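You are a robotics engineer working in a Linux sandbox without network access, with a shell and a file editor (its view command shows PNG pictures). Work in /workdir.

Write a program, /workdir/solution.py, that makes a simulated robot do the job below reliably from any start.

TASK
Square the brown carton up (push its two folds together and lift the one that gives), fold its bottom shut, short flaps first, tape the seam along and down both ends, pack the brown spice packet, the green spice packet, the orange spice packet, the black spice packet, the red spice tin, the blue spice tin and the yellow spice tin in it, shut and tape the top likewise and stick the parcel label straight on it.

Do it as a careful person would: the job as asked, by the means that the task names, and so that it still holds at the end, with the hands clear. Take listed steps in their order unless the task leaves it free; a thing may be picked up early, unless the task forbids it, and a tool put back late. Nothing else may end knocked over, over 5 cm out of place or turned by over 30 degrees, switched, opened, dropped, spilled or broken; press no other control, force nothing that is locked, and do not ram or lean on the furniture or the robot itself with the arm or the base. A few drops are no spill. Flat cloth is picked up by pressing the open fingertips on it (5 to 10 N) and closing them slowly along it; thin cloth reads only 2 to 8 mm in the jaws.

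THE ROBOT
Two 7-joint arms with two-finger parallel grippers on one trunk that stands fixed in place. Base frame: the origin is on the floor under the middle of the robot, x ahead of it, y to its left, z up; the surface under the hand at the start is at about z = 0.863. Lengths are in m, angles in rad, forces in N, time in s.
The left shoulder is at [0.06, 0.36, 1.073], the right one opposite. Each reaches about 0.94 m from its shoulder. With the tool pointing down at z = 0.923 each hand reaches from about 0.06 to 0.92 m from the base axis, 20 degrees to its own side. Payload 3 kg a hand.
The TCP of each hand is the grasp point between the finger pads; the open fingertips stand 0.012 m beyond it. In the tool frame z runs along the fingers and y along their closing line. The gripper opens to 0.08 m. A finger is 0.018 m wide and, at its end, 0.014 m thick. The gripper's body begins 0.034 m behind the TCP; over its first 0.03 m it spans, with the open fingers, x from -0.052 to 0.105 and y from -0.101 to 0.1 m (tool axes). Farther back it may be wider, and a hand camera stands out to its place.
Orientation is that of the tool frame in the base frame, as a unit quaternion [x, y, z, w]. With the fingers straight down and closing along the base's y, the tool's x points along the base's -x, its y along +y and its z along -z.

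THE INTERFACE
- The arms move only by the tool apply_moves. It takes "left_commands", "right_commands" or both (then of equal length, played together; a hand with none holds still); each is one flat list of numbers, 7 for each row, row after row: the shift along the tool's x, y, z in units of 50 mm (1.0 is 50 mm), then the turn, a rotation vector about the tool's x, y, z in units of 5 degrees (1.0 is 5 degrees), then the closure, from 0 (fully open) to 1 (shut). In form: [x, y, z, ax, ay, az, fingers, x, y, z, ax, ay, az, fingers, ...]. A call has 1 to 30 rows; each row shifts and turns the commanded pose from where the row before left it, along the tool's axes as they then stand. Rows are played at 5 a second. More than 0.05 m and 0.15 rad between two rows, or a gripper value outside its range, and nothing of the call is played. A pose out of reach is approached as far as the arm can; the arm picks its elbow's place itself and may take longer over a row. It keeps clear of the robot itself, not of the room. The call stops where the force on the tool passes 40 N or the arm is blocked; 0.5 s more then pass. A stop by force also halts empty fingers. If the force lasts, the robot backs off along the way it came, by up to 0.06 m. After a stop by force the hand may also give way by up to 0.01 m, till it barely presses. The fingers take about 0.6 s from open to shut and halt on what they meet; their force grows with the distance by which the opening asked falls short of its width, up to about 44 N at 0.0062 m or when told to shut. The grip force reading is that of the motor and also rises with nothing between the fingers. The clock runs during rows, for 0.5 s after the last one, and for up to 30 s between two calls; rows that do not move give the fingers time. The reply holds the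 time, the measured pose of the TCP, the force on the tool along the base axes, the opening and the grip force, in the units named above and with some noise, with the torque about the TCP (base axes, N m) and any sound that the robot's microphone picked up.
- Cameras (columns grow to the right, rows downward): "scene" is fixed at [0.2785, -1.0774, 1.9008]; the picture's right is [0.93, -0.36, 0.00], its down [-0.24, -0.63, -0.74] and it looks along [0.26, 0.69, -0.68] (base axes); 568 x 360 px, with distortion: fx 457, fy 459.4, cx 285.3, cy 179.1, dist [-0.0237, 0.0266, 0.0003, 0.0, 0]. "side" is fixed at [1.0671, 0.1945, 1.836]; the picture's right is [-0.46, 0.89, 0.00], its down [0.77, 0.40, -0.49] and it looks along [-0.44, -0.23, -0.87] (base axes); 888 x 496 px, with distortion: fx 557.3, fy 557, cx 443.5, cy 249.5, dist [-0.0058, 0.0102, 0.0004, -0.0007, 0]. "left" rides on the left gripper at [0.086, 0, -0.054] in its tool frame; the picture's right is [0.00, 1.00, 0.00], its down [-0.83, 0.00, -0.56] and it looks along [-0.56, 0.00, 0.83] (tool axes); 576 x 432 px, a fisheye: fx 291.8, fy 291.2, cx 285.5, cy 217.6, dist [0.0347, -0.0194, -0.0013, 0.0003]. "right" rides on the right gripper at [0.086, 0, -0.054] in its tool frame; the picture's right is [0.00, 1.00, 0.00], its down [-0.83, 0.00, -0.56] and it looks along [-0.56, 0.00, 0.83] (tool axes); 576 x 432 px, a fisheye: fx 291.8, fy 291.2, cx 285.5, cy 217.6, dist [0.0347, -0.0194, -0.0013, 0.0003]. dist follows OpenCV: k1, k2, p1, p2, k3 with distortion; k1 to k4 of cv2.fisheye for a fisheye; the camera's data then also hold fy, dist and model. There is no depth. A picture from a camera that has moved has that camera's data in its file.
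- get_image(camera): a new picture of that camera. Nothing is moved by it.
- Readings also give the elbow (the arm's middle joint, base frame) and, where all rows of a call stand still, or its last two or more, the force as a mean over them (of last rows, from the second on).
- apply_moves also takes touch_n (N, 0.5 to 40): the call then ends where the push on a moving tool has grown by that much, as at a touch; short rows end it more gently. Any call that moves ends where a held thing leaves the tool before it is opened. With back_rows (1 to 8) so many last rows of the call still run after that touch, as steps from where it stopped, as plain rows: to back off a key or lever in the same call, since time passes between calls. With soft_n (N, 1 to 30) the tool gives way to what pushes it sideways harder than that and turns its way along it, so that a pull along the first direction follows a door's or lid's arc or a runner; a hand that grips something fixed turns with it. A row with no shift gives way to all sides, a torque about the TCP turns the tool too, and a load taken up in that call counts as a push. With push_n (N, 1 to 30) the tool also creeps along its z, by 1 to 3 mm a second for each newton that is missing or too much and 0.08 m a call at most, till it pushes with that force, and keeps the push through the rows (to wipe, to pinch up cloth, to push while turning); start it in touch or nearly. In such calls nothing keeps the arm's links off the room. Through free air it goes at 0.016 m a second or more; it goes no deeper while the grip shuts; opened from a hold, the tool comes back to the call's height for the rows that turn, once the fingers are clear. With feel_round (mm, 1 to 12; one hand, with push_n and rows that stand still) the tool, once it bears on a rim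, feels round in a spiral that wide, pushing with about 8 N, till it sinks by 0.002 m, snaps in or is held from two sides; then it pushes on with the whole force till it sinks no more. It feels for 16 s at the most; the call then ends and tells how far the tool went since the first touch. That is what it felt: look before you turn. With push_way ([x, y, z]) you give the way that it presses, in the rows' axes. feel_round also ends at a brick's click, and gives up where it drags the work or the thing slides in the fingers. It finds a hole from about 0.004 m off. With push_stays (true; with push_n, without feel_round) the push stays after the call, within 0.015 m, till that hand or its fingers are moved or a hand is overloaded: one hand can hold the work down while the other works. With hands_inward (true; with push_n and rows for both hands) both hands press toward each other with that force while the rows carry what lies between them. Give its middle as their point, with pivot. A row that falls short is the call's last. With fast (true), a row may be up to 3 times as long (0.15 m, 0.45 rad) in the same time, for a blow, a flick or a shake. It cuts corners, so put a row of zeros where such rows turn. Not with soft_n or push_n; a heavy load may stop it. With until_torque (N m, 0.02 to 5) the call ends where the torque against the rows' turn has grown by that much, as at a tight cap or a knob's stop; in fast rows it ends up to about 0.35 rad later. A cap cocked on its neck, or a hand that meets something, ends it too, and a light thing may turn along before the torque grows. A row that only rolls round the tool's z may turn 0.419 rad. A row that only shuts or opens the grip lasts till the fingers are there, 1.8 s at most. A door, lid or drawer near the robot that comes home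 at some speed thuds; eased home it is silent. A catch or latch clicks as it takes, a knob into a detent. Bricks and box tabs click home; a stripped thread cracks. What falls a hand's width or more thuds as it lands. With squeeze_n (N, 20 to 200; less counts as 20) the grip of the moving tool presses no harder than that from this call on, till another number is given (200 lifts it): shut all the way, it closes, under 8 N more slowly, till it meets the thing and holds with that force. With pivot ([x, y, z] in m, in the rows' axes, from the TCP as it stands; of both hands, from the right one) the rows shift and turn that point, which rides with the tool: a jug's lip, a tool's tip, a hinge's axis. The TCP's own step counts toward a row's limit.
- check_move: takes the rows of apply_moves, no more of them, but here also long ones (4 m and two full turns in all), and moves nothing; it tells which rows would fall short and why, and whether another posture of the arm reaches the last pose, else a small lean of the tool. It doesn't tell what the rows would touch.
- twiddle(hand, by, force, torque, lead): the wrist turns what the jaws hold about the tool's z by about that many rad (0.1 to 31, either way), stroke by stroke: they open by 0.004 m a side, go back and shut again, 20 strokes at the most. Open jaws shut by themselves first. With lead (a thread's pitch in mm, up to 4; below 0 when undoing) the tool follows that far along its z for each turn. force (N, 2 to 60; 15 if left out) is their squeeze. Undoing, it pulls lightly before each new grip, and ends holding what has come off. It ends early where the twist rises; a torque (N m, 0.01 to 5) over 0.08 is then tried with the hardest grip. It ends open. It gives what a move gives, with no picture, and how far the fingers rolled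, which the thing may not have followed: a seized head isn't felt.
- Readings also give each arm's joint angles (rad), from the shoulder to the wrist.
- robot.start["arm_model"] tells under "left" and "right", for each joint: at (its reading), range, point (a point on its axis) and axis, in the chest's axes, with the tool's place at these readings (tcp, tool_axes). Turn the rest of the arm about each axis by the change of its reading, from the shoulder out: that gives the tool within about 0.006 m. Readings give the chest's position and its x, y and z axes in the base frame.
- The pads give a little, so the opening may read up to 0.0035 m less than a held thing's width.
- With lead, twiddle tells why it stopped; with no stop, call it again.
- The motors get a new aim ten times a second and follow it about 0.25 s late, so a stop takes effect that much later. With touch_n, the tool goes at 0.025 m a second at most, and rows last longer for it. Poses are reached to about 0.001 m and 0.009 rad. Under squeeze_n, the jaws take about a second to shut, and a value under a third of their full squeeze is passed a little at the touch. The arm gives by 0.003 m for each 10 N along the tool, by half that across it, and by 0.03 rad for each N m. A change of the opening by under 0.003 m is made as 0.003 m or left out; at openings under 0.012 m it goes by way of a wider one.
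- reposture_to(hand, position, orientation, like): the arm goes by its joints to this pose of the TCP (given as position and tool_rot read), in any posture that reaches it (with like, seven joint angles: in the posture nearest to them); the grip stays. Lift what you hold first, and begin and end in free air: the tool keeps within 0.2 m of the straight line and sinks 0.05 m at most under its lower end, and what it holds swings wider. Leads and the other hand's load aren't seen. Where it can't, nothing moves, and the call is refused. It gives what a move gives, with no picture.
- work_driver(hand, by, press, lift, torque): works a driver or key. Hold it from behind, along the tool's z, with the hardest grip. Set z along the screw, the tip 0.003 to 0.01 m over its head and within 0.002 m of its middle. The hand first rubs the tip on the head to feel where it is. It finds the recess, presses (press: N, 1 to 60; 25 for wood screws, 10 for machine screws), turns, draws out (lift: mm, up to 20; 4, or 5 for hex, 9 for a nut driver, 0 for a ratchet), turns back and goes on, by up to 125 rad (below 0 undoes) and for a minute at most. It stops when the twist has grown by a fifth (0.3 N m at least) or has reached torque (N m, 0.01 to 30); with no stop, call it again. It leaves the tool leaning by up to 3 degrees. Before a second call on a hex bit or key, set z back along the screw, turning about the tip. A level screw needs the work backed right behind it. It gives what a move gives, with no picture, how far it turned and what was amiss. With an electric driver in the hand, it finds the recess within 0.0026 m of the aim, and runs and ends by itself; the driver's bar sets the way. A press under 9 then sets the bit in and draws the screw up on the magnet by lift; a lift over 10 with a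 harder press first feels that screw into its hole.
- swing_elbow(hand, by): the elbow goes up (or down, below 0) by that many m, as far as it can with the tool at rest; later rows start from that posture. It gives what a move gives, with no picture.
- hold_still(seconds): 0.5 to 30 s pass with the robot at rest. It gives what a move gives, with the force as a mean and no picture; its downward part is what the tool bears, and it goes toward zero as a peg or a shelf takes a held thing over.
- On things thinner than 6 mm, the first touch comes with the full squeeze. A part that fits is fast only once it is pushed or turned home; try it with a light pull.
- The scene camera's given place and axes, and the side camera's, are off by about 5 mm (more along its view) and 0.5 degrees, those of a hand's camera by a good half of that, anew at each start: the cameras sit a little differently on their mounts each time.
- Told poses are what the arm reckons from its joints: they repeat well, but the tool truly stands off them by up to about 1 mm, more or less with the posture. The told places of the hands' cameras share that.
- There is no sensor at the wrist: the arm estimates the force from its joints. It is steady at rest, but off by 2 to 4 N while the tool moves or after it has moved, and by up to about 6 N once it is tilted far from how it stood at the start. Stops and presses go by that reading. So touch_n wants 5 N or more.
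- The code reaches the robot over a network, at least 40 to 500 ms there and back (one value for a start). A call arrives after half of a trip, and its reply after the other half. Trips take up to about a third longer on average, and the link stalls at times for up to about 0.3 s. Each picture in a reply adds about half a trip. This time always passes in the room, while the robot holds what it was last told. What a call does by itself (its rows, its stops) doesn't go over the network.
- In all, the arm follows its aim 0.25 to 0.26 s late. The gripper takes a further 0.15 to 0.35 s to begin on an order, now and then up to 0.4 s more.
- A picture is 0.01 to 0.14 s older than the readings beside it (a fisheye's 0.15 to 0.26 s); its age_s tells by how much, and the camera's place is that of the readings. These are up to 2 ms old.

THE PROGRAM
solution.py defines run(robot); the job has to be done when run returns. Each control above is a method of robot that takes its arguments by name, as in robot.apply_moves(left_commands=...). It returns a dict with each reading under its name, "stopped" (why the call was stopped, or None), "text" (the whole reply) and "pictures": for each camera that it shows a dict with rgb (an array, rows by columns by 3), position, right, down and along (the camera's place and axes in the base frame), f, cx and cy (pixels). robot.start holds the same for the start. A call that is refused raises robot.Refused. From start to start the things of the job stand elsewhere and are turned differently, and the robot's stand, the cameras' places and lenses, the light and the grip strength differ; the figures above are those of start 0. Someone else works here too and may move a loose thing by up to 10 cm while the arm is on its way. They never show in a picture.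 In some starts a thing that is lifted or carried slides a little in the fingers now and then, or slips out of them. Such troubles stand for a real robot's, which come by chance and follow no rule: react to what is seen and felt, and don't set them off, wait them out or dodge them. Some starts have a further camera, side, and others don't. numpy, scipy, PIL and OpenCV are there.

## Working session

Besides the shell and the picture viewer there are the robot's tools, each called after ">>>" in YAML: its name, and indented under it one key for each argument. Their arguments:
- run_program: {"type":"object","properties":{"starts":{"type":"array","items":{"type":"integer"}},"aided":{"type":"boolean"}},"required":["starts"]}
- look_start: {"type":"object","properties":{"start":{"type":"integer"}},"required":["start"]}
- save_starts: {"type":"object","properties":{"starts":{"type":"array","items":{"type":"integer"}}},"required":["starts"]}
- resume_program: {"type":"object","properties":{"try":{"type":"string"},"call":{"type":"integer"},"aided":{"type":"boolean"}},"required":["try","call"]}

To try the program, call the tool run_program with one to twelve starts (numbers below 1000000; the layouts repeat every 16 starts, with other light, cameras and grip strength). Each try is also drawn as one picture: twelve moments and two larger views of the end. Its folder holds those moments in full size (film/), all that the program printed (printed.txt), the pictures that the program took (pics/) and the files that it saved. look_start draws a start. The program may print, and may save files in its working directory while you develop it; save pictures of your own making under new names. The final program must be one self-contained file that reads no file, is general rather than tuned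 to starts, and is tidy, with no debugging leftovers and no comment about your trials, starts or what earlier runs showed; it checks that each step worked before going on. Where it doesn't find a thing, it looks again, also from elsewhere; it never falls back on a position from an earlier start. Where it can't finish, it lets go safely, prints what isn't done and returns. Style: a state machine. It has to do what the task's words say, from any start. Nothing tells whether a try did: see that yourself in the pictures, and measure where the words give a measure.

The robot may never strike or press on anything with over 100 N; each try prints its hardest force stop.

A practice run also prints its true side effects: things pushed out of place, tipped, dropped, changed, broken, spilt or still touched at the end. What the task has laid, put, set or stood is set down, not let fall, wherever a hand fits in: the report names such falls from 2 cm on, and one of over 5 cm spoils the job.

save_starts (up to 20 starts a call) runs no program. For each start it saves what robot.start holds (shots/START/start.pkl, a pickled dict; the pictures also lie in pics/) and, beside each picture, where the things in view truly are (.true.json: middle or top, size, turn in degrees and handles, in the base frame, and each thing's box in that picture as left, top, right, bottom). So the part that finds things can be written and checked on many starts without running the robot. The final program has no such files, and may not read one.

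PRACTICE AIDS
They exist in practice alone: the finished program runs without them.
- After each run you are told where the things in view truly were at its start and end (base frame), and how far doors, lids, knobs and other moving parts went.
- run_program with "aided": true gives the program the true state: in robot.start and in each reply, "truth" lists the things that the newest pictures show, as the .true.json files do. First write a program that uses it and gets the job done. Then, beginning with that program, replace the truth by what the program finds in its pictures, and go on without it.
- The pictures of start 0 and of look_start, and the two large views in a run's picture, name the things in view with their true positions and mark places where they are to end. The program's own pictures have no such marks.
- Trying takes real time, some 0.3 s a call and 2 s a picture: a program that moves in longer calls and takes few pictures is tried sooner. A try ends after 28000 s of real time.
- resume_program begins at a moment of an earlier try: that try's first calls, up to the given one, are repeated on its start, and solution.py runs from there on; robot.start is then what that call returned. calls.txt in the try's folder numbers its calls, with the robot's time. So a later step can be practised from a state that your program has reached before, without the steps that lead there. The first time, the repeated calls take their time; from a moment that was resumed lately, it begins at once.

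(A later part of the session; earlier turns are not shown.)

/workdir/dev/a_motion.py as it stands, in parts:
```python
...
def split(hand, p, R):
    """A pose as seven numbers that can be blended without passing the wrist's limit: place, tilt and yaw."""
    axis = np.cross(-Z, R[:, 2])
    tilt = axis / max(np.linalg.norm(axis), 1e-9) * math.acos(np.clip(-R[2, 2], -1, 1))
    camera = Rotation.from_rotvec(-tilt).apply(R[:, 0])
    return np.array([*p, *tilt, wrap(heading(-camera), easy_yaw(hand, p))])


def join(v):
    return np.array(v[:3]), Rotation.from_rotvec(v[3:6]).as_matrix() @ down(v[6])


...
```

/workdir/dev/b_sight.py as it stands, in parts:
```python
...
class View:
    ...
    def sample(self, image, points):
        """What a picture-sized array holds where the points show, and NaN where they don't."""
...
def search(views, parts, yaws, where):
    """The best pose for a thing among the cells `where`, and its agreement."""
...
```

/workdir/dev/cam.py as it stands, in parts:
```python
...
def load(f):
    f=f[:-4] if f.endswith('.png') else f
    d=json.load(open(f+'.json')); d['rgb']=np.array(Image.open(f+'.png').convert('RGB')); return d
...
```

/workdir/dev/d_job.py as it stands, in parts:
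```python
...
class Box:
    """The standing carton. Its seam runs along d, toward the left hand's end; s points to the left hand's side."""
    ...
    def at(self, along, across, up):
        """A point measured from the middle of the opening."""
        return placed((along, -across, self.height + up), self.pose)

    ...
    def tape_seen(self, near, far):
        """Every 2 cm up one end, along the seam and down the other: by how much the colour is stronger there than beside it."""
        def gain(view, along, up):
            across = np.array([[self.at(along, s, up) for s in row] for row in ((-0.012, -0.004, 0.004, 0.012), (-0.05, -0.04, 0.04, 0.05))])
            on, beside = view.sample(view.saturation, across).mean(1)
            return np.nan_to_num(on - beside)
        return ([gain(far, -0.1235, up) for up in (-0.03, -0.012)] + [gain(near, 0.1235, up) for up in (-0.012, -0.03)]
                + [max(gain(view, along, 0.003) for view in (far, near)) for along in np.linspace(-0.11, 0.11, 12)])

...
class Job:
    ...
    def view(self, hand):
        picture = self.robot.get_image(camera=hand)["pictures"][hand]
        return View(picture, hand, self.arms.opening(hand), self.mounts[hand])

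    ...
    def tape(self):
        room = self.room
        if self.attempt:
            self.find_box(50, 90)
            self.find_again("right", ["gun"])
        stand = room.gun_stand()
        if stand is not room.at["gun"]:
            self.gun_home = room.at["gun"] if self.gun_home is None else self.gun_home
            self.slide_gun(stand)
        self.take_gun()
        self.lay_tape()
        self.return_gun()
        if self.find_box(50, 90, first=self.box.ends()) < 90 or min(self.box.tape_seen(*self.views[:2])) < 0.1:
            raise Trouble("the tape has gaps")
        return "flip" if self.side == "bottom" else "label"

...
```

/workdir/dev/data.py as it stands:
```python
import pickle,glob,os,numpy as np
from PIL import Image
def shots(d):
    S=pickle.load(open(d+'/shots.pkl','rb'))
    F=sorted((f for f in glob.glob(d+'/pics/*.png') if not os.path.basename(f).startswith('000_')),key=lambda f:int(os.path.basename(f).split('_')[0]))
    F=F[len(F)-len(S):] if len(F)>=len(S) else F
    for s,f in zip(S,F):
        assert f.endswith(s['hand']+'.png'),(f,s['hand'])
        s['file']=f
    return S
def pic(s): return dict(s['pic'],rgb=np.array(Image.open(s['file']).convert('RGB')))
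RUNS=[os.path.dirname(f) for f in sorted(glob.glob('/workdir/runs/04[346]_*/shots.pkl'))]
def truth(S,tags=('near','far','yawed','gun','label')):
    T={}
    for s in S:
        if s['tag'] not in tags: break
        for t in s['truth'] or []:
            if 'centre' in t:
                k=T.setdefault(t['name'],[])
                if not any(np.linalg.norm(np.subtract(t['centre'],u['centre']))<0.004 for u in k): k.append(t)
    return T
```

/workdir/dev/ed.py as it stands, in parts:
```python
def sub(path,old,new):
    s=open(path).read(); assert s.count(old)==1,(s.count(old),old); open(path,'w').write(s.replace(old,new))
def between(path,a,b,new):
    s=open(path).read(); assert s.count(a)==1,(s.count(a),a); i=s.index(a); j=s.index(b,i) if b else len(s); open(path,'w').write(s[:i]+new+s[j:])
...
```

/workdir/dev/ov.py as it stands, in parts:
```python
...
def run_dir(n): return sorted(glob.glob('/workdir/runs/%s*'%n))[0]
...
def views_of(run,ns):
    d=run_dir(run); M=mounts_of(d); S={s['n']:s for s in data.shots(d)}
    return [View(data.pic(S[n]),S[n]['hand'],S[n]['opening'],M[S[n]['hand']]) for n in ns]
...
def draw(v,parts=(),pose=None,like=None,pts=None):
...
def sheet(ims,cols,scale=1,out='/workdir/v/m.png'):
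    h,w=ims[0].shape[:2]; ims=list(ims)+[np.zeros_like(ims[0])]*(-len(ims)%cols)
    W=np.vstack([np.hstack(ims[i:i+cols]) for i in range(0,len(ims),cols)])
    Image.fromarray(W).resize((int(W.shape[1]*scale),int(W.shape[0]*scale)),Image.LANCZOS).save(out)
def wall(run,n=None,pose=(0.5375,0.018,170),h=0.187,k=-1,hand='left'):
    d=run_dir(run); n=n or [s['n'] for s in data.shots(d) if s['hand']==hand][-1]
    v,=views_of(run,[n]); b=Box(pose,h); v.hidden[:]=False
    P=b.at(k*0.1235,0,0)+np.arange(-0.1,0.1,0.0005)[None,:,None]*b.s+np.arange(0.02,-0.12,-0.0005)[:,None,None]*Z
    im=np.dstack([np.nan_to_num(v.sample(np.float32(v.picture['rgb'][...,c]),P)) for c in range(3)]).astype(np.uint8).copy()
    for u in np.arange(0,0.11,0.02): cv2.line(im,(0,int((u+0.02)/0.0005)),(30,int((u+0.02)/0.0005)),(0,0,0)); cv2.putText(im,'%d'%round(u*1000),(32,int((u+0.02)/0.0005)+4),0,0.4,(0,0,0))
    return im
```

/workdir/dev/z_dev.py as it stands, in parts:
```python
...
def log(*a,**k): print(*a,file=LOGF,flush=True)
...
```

```bash
cd /workdir && cat dev/z_dev.py dev/ov.py dev/res.py dev/sm.sh dev/lg.sh dev/ed.py dev/mk.sh dev/lib.py; ls runs | tail -12; ls runs/071* | head -30
```

```text
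# ---------------- dev harness ----------------
import pickle, json, time, os
STD=('t:','stops so far','left_','right_','chest','left joints allow','right joints allow')
def f3(v,n=3): return '('+','.join('%.*f'%(n,x) for x in v)+')'
LOGF=open('log.txt','w'); JF=open('readings.txt','w')
def log(*a,**k): print(*a,file=LOGF,flush=True)
class Log:
    def __init__(s,robot):
        s._r=robot; s.start=robot.start; s.Refused=robot.Refused; s.n=0; s.truth={}; s.take(robot.start); s.quiet=False; s.abort=True; s.shots=[]; s.tag=''; s.op={}
    def take(s,r):
        s.now=r.get('truth',[]) or []
        for t in s.now: s.truth[t['name']]=t
    def brief(s):
        o=[]
        for t in s.now:
            n=t['name'].replace('brown carton','').strip()
            if 'now' in t: o.append('%s=%.1f'%(''.join(w[0] for w in n.split()),t['now']))
            elif n=='': o.append('C%s y%.0f t%.0f'%(f3(t['centre']),t['yaw'],t['tilt']))
        return ' '.join(sorted(o))
    def __getattr__(s,name):
        fn=getattr(s._r,name)
        def call(**kw):
            s.n+=1
            try: r=fn(**kw)
            except s._r.Refused as e:
                log('#%d %s REFUSED %s'%(s.n,name,e)); raise
            if 'truth' in r: s.take(r)
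            extra=[l for l in r['text'].split('\n') if not l.startswith(STD) and l!='taken' and l!=r.get('stopped')]
            if name=='get_image':
                s.shots.append(dict(tag=s.tag,opening=s.op.get(kw['camera']),hand=kw['camera'],pic={k:v for k,v in r['pictures'][kw['camera']].items() if k!='rgb'},truth=r.get('truth'),n=s.n)); pickle.dump(s.shots,open('shots.pkl','wb'))
                if not s.quiet: log('#%d img %s %s'%(s.n,kw['camera'],s.brief()))
                return r
            hs=[h for h in HANDS if h+'_commands' in kw or kw.get('hand')==h] or list(HANDS)
            o='#%d %s t%.0f'%(s.n,'' if name=='apply_moves' else name,r.get('t',0))
            if 'left_position' in r:
                s.op={h:r[h+'_opening'] for h in HANDS}; s.J={h:r[h+'_joint angles'] for h in HANDS}
                print(json.dumps(dict(n=s.n,tag=s.tag,**{k:np.asarray(v).tolist() for k,v in r.items() if k.startswith(('left_','right_'))})),file=JF,flush=True)
                for h in hs: o+=' %s%s F%s o%.4f'%(h[0].upper(),f3(r[h+'_position'],4),f3(r[h+'_ft_force'],1),r[h+'_opening'])
            if not s.quiet or r.get('stopped'): log(o,s.brief(),'STOP:'+str(r['stopped'])[:110] if r.get('stopped') else '',' | '.join(extra)[:400],flush=True)
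            if s.abort and r.get('stopped') and 'touch_n' not in kw:
                s._r.get_image(camera='scene'); raise RuntimeError('stop')
            return r
        return call

def joints(A): log('   J',A.last['left_joint angles'],A.last['right_joint angles'])
def dump(r):
    for t in r.now:
        if 'spice' not in t['name']: log('  ',{k:v for k,v in t.items() if k not in('box','moves','shut_open','size','handles','axis')})
STATES='survey clear slide square stand place fold tape flip pack label smooth tidy'.split()
class Halt(Exception): pass
_refine=refine
def dev(robot,saved=None,until=None,hook=None):
    r=Log(robot); r.abort=False
    if saved: r.n=saved['n']; r.start=r.hold_still(seconds=0.5)
    j=Job(r); dumps=[]; state='survey'
    if saved:
        j.room.at,j.room.edges=saved['at'],saved['edges']; j.__dict__.update(saved['job']); state=saved['state']
        j.box=Box(*saved['box']) if saved['box'] else None
        if not saved.get('off'): j.arms.aim,j.arms.told_opening=saved['aim'],saved['told']
    def wrapstate(name,fn):
        def call():
            r.tag=name; log('== %s (%s, try %d) @%d'%(name,j.side,j.attempt,r.n))
            dumps.append(pickle.loads(pickle.dumps(dict(n=r.n,state=name,at=j.room.at,edges=j.room.edges,box=j.box and (j.box.pose,j.box.height),aim=j.arms.aim,told=j.arms.told_opening,job={k:v for k,v in j.__dict__.items() if k not in('robot','arms','room','box','views') and not callable(v) and k!='put_back'}))))
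            pickle.dump(dumps,open('states.pkl','wb'))
            if until and (name==until or name+j.side==until): raise Halt
            try: return fn()
            except (Trouble,robot.Refused) as e: log('!! %s: %s'%(name,e)); r.get_image(camera='scene'); raise
        return call
    for name in STATES:
        if hasattr(j,name): setattr(j,name,wrapstate(name,getattr(j,name)))
    fc=j.find_carton
    def find_carton(shapes,near,*a):
        pose,key=fc(shapes,near,*a); T={t['name']:t for t in r.now}; o=''
        if 'brown carton' in T:
            c=T['brown carton']; C=np.array(c['centre']); w=T.get('brown carton back wall'); e=turn(Z,c['yaw'])@X
            if 'flat' in j.room.at: C=C+0.0855*e
            elif c["tilt"]>60: C=C+0.0872*np.cross(e,Z)*np.sign(np.cross(e,Z)[:2]@(pose[:2]-C[:2]))
            o='err(%.0f,%.0f,%.1f)'%(*((pose[:2]-C[:2])*1e3),wrap(pose[2]-c['yaw'],0,180))
        log('-- carton %s key %s %s'%(f3(pose),key,o)); return pose,key
    j.find_carton=find_carton
    cf=j.confirm
    def confirm(hand,name,within):
        old=j.room.at[name].copy()
        def refine(*a):
            p,s=_refine(*a); log('.. %s moved %s score %.2f'%(name,f3((p-old)*[1e3,1e3,1],0),s)); return p,s
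        globals()['refine']=refine
        try: return cf(hand,name,within)
        finally: globals()['refine']=_refine
    j.confirm=confirm
    ts=Box.tape_seen
    def tape_seen(b,*v):
        g=ts(b,*v); log('-- tape',' '.join('%d'%(100*x) for x in g)); return g
    Box.tape_seen=tape_seen
    if hook: hook(j,r)
    try: j.run(state)
    except (Halt,SystemExit): pass
    log('== end @%d'%r.n)
    return j,r
"""helpers: views from a run's shots, overlays"""
exec(open('/workdir/dev/lib.py').read())
import data,pickle,os
from PIL import Image
def run_dir(n): return sorted(glob.glob('/workdir/runs/%s*'%n))[0]
def mounts_of(d): return pickle.load(open((d if os.path.exists(d+'/states.pkl') else run_dir('054'))+'/states.pkl','rb'))[-1]['job']['mounts']
def views_of(run,ns):
    d=run_dir(run); M=mounts_of(d); S={s['n']:s for s in data.shots(d)}
    return [View(data.pic(S[n]),S[n]['hand'],S[n]['opening'],M[S[n]['hand']]) for n in ns]
def pix(v,P):
    x,y,z=((np.atleast_2d(P)-v.eye)@v.axes.T).T; c=v.picture; r=np.maximum(np.hypot(x,y),1e-9); a=np.arctan2(r,z); s=a*np.polyval([*c['dist'][::-1],1],a*a)/r
    return np.c_[x*s*c['f']+c['cx'],y*s*c['fy']+c['cy']]
def draw(v,parts=(),pose=None,like=None,pts=None):
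    im=np.ascontiguousarray(v.picture['rgb'] if like is None else np.uint8(np.dstack([v.likeness(like)*255]*3)))
    im=im.copy()
    for col,c in parts:
        P=placed(c,pose); ahead=P.mean(0)-v.eye; pl=tool(ahead,v.axes[0])[:,:2]; R=P-v.eye; f=R@pl/(R@ahead)[:,None]
        H=P[cv2.convexHull(np.float32(f),returnPoints=False)[:,0]]
        for a,b in zip(H,np.roll(H,-1,0)):
            for u in pix(v,np.linspace(a,b,25)): cv2.circle(im,(int(round(u[0])),int(round(u[1]))),0,(255,0,255),-1)
    if pts is not None:
        for u in pix(v,pts): cv2.circle(im,(int(round(u[0])),int(round(u[1]))),1,(0,255,255),-1)
    return im[::-1,::-1]
def sheet(ims,cols,scale=1,out='/workdir/v/m.png'):
    h,w=ims[0].shape[:2]; ims=list(ims)+[np.zeros_like(ims[0])]*(-len(ims)%cols)
    W=np.vstack([np.hstack(ims[i:i+cols]) for i in range(0,len(ims),cols)])
    Image.fromarray(W).resize((int(W.shape[1]*scale),int(W.shape[0]*scale)),Image.LANCZOS).save(out)
def wall(run,n=None,pose=(0.5375,0.018,170),h=0.187,k=-1,hand='left'):
    d=run_dir(run); n=n or [s['n'] for s in data.shots(d) if s['hand']==hand][-1]
    v,=views_of(run,[n]); b=Box(pose,h); v.hidden[:]=False
    P=b.at(k*0.1235,0,0)+np.arange(-0.1,0.1,0.0005)[None,:,None]*b.s+np.arange(0.02,-0.12,-0.0005)[:,None,None]*Z
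    im=np.dstack([np.nan_to_num(v.sample(np.float32(v.picture['rgb'][...,c]),P)) for c in range(3)]).astype(np.uint8).copy()
    for u in np.arange(0,0.11,0.02): cv2.line(im,(0,int((u+0.02)/0.0005)),(30,int((u+0.02)/0.0005)),(0,0,0)); cv2.putText(im,'%d'%round(u*1000),(32,int((u+0.02)/0.0005)+4),0,0.4,(0,0,0))
    return im
#!/usr/bin/env python3
"""res.py RUN CALL [state]: prints a line SAVED=... for the state that began at that call"""
import sys,pickle,base64,glob,os
d=glob.glob('/workdir/runs/%s*'%sys.argv[1])[0]
S=[s for s in pickle.load(open(d+'/states.pkl','rb')) if s['n']==int(sys.argv[2])][-1]
if len(sys.argv)>3: S['state']=sys.argv[3]
S['off']=int(os.environ.get('OFF',0)); S['n']+=S['off']
print('import base64\nSAVED=pickle.loads(base64.b64decode(%r))'%base64.b64encode(pickle.dumps(S)).decode())
#!/bin/bash
# summary of runs: states, troubles, vision errors
for d in /workdir/runs/${1:-$(basename $(/workdir/dev/last.sh) | cut -c1-3)}*; do echo "# $(basename $d)"; grep -E '^(==|!!|--)' $d/log.txt | sed 's/ (\(bottom\|top\), try 0)//; s/^== //; s/-- carton ([^)]*) key/c/' | tr '\n' ';' | cut -c1-${W:-1500}; echo; tail -n 3 $d/printed.txt | cut -c1-300; done
#!/bin/bash
# compact log of a run: lg.sh [run] ; FROM=call TO=call ; T=1 keeps the truth
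d=$(ls -d /workdir/runs/${1:-$(basename $(/workdir/dev/last.sh))}* | head -1)
K='s/ [a-z]*f=[-0-9.]*//g; s/ [a-z]w=[0-9.]*//g; s/ cd=0.0//'; [ -n "$T" ] && K='s/[a-z]*f=-\?0.[0-4] *//g'
grep -v ' img ' $d/log.txt | awk -v a=${FROM:-0} -v b=${TO:-99999} '/^#/{n=substr($1,2)+0} n>=a&&n<=b' | sed "$K"'; s/ o0.07[89].//g; s/STOP:stopped in row/STOP/; s/the force on the tool changed by as much as was asked.*/touch/; s/hand out of reach, approached as far as the arm can/SHORT/' | sed "${SED:-}" | cut -c1-${W:-220}
def sub(path,old,new):
    s=open(path).read(); assert s.count(old)==1,(s.count(old),old); open(path,'w').write(s.replace(old,new))
def between(path,a,b,new):
    s=open(path).read(); assert s.count(a)==1,(s.count(a),a); i=s.index(a); j=s.index(b,i) if b else len(s); open(path,'w').write(s[:i]+new+s[j:])
J='/workdir/dev/d_job.py'; C='/workdir/dev/c_room.py'; A='/workdir/dev/a_motion.py'; B='/workdir/dev/b_sight.py'; ZD='/workdir/dev/z_dev.py'
#!/bin/bash
# build dev solution: parts + harness + experiment from stdin
cd /workdir; cat dev/[a-y]_*.py dev/z_dev.py - > solution.py; python3 -m py_compile solution.py
import glob,sys
sys.path.insert(0,'/workdir/dev')
exec(''.join(open(f).read() for f in sorted(glob.glob('/workdir/dev/[a-y]_*.py'))))
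067_start18
068_start18
069_start18
070_start16
070_start19
070_start20
070_start21
070_start23
070_start24
070_start27
070_start30
071_start23
calls.txt
film
film.png
log.txt
pics
printed.txt
readings.txt
shots.pkl
solution.py
states.pkl
```

```bash
cd /workdir && grep -nE "^-- (tape|carton)|img|^==|^!!" runs/071_start23/log.txt | grep -B4 -A0 "tape [0-9]" | cut -c1-150; python3 - <<'E'
import pickle
S=pickle.load(open('/workdir/runs/071_start23/states.pkl','rb'))
for s in S: print(s['n'],s['state'],s['box'])
E
```

```text
146:#144 img right C(0.531,-0.067,0.999) y-4 t90 bbf=47.4 bw=90.8 ftf=0.2 lbf=88.0
178:#175 img left C(0.533,-0.068,0.999) y-4 t90 bbf=90.3 bw=90.7 fbf=90.3 lbf=90.0 lw=89.3 rw=89.3
179:#176 img right C(0.533,-0.068,0.999) y-4 t90 bbf=90.3 fbf=90.3 lbf=90.0 lw=89.3 rbf=90.0 rw=89.3
181:-- carton (0.541,0.019,176.431,-1.203) key 90 err(2,0,0.4)
182:-- tape 12 13 20 19 37 28 29 30 31 31 31 31 32 32 32 36
--
396:#359 img right C(0.533,-0.069,0.915) y176 t90 btf=46.4 fbf=90.0 ftf=52.3 ltf=87.9
429:#391 img left C(0.535,-0.069,0.915) y177 t90 btf=90.3 ftf=90.2 ltf=90.0 lw=89.4 rtf=90.0 rw=89.4
430:#392 img right C(0.535,-0.069,0.915) y177 t90 btf=90.3 ftf=90.2 ltf=90.0 lw=89.4 rtf=90.0 rw=89.4
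431:-- carton (0.540,0.018,176.570,0.037) key 90 err(1,0,-0.4)
432:-- tape 9 11 16 14 28 24 27 29 30 31 31 31 32 32 32 32
--
455:#411 img right C(0.535,-0.069,0.915) y177 t90 fbf=90.0 ftf=90.2 ltf=90.0 lw=89.4
488:#443 img left C(0.535,-0.069,0.915) y177 t90 btf=90.3 ftf=90.3 ltf=90.0 lw=89.4 rtf=90.0 rw=89.4
489:#444 img right C(0.535,-0.069,0.915) y177 t90 btf=90.3 ftf=90.3 ltf=90.0 lw=89.4 rtf=90.0 rw=89.4
490:-- carton (0.541,0.018,176.556,0.093) key 90 err(1,-0,-0.4)
491:-- tape 10 11 18 16 29 23 27 29 30 31 31 31 31 32 32 32
26 clear None
37 clear None
47 clear None
57 clear None
67 clear None
67 slide None
79 clear None
79 square None
98 stand None
113 place (array([ 4.99429372e-01, -5.92358159e-03,  8.97413352e+01]), 0.187)
122 fold (array([5.39400233e-01, 2.16572379e-02, 1.76511088e+02]), 0.187)
139 tape (array([5.39637648e-01, 2.18502745e-02, 1.75483304e+02]), 0.187)
177 flip (array([5.41193567e-01, 1.94276501e-02, 1.76430736e+02]), 0.187)
190 place (array([5.43386929e-01, 2.11392466e-02, 1.76253037e+02]), 0.103)
199 pack (array([ 5.19472401e-01, -5.21910910e-02,  1.41584431e+02]), 0.103)
221 pack (array([ 5.20792360e-01, -5.32210575e-02,  1.42192355e+02]), 0.103)
240 pack (array([ 5.25937997e-01, -5.60107008e-02,  1.41965114e+02]), 0.103)
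258 pack (array([ 5.28278028e-01, -5.76980938e-02,  1.41751091e+02]), 0.103)
273 pack (array([ 5.30012196e-01, -5.92830707e-02,  1.41875370e+02]), 0.103)
291 pack (array([ 5.32442594e-01, -6.07844986e-02,  1.41841865e+02]), 0.103)
309 pack (array([ 5.33457247e-01, -6.13866323e-02,  1.42089234e+02]), 0.103)
324 place (array([ 5.33962893e-01, -6.11021911e-02,  1.42295718e+02]), 0.103)
336 fold (array([5.38465580e-01, 2.02317869e-02, 1.76525624e+02]), 0.103)
354 tape (array([5.39546206e-01, 1.93696492e-02, 1.76418849e+02]), 0.103)
397 tape (array([5.40458902e-01, 1.81541276e-02, 1.76570086e+02]), 0.103)
444 label (array([5.40858768e-01, 1.79810059e-02, 1.76556413e+02]), 0.103)
461 smooth (array([5.41072808e-01, 1.82605354e-02, 1.76618399e+02]), 0.103)
474 tidy (array([5.40697397e-01, 1.84055133e-02, 1.76663843e+02]), 0.103)
```

```bash
cd /workdir && cat > v/t11.py <<'E'
exec(open('/workdir/dev/ov.py').read())
ims=[]
for (a,b),pose,h in (((175,176),(0.541,0.019,176.4),0.187),((391,392),(0.540,0.018,176.5),0.103),((443,444),(0.541,0.018,176.5),0.103)):
    ims.append(wall('071',a,pose,h,1,'left')); ims.append(wall('071',b,pose,h,-1,'right'))
sheet(ims,2,1.0)
vs=views_of('071',[175,176,391,392])
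sheet([draw(v) for v in vs],2,0.8,'/workdir/v/m2.png')
E
python3 v/t11.py
```

```text
(no output)
```

View /workdir/v/m.png

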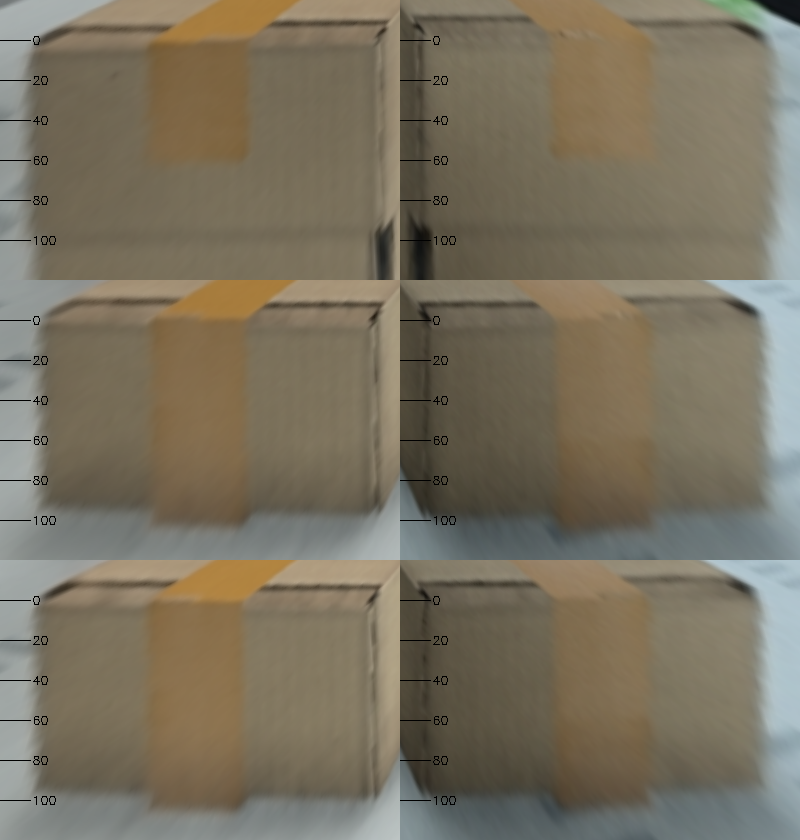

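View /workdir/v/m2.png

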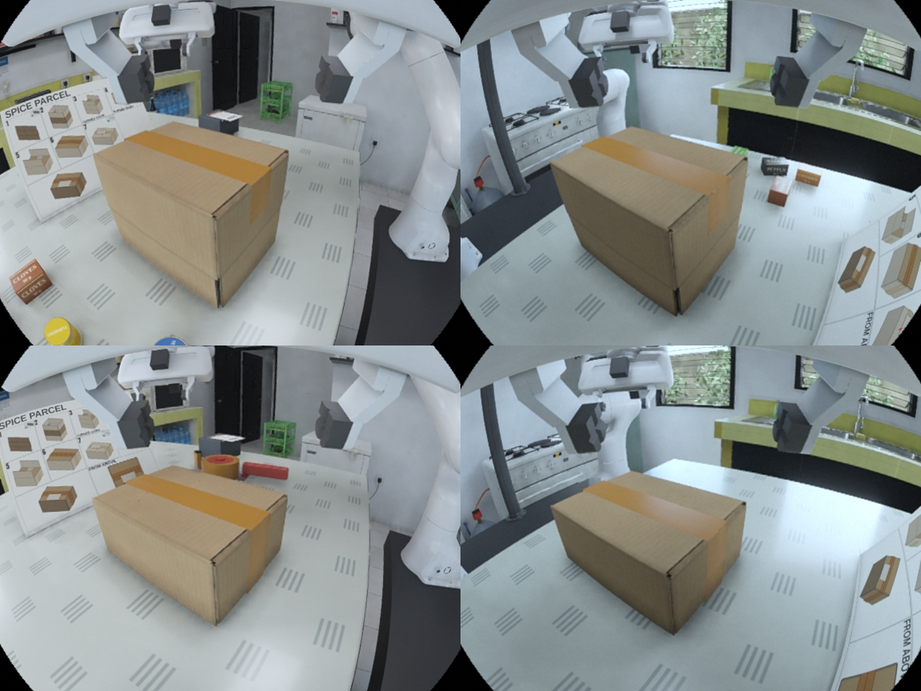

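```bash
cd /workdir && grep -l "^-- tape" runs/*/log.txt; cat > v/t12.py <<'E'
exec(open('/workdir/dev/ov.py').read())
import re
def meas(v,b,along,up):
    P=np.array([[b.at(along,s,up) for s in row] for row in ((-0.012,-0.004,0.004,0.012),(-0.05,-0.04,0.04,0.05))])
    d=[np.subtract(*v.sample(m,P).mean(1)) for m in (v.saturation,v.hue,np.log(v.value+0.02))]
    return d
for run in ('063','065','071'):
    L=open(run_dir(run)+'/log.txt').read().split('\n')
    for i,l in enumerate(L):
        if l.startswith('-- tape'):
            ns=[int(x.split()[0][1:]) for x in L[i-5:i] if ' img ' in x][-2:]
            pose=eval(re.search(r'\(.*?\)',L[i-1]).group())[:3]
            h=0.187 if 't90' in L[i-3] and '0.99' in L[i-3] else 0.103
            vs=views_of(run,ns); b=Box(pose,h)
            for v,k in zip(vs,(1,-1)):
                print(run,ns,k,' | '.join('%.2f %.1f %.2f'%tuple(meas(v,b,k*0.1235,up)) for up in (-0.012,-0.03,-0.05,-0.075,-0.085)))
E
python3 v/t12.py
```

```text
runs/063_start18/log.txt
runs/065_start18/log.txt
runs/071_start23/log.txt
063 [134, 135] 1 0.33 -11.9 0.05 | 0.33 -12.0 0.06 | 0.33 -12.0 0.05 | -0.00 0.6 0.02 | 0.00 -1.1 0.02
063 [134, 135] -1 0.27 -1.9 0.07 | 0.26 -2.1 0.07 | 0.25 -3.5 0.08 | -0.01 0.2 0.03 | -0.00 0.0 0.03
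065 [348, 349] 1 0.26 -1.1 0.05 | 0.24 -1.7 0.05 | 0.22 -1.5 0.05 | 0.20 -2.0 0.09 | 0.20 -3.1 0.06
065 [348, 349] -1 0.20 -0.1 0.10 | 0.18 -0.5 0.10 | 0.18 -0.6 0.12 | 0.19 -1.0 0.12 | 0.19 -1.0 0.11
071 [175, 176] 1 0.21 -3.0 0.08 | 0.19 -2.2 0.10 | 0.19 -2.7 0.09 | -0.00 0.2 0.02 | 0.00 -0.1 0.02
071 [175, 176] -1 0.14 -1.9 0.08 | 0.12 -2.1 0.09 | 0.12 -2.3 0.09 | -0.00 1.0 0.00 | -0.00 0.1 0.01
071 [391, 392] 1 0.16 -3.2 0.07 | 0.15 -3.8 0.09 | 0.14 -3.0 0.09 | 0.11 -3.2 0.12 | 0.11 -3.7 0.13
071 [391, 392] -1 0.12 -2.2 0.10 | 0.10 -2.8 0.12 | 0.09 -2.5 0.12 | 0.11 -2.8 0.13 | 0.10 -3.4 0.11
071 [443, 444] 1 0.18 -3.1 0.07 | 0.16 -3.5 0.08 | 0.15 -3.2 0.09 | 0.13 -3.6 0.12 | 0.12 -3.9 0.12
071 [443, 444] -1 0.12 -2.2 0.10 | 0.11 -2.4 0.12 | 0.09 -3.1 0.13 | 0.11 -2.3 0.12 | 0.10 -3.2 0.13
```

```bash
cd /workdir && python3 - <<'E'
exec(open('dev/ed.py').read())
between(J,'''        """Every 2 cm up one end''','''        return ([gain(far''','''        """Every 2 cm up one end, along the seam and down the other: how much stronger or glossier the colour is there than beside it."""
        def gain(view, along, up):
            across = np.array([[self.at(along, s, up) for s in row] for row in ((-0.012, -0.004, 0.004, 0.012), (-0.05, -0.04, 0.04, 0.05))])
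            on, beside = view.sample(view.saturation + np.log(view.value + 0.02) / 2, across).mean(1)
            return np.nan_to_num(on - beside)
''')
sub(J,'min(self.box.tape_seen(*self.views[:2])) < 0.1:','min(self.box.tape_seen(*self.views[:2])) < 0.06:')
E
echo "def run(robot): dev(robot)" | dev/mk.sh
```

```text
(no output)
```

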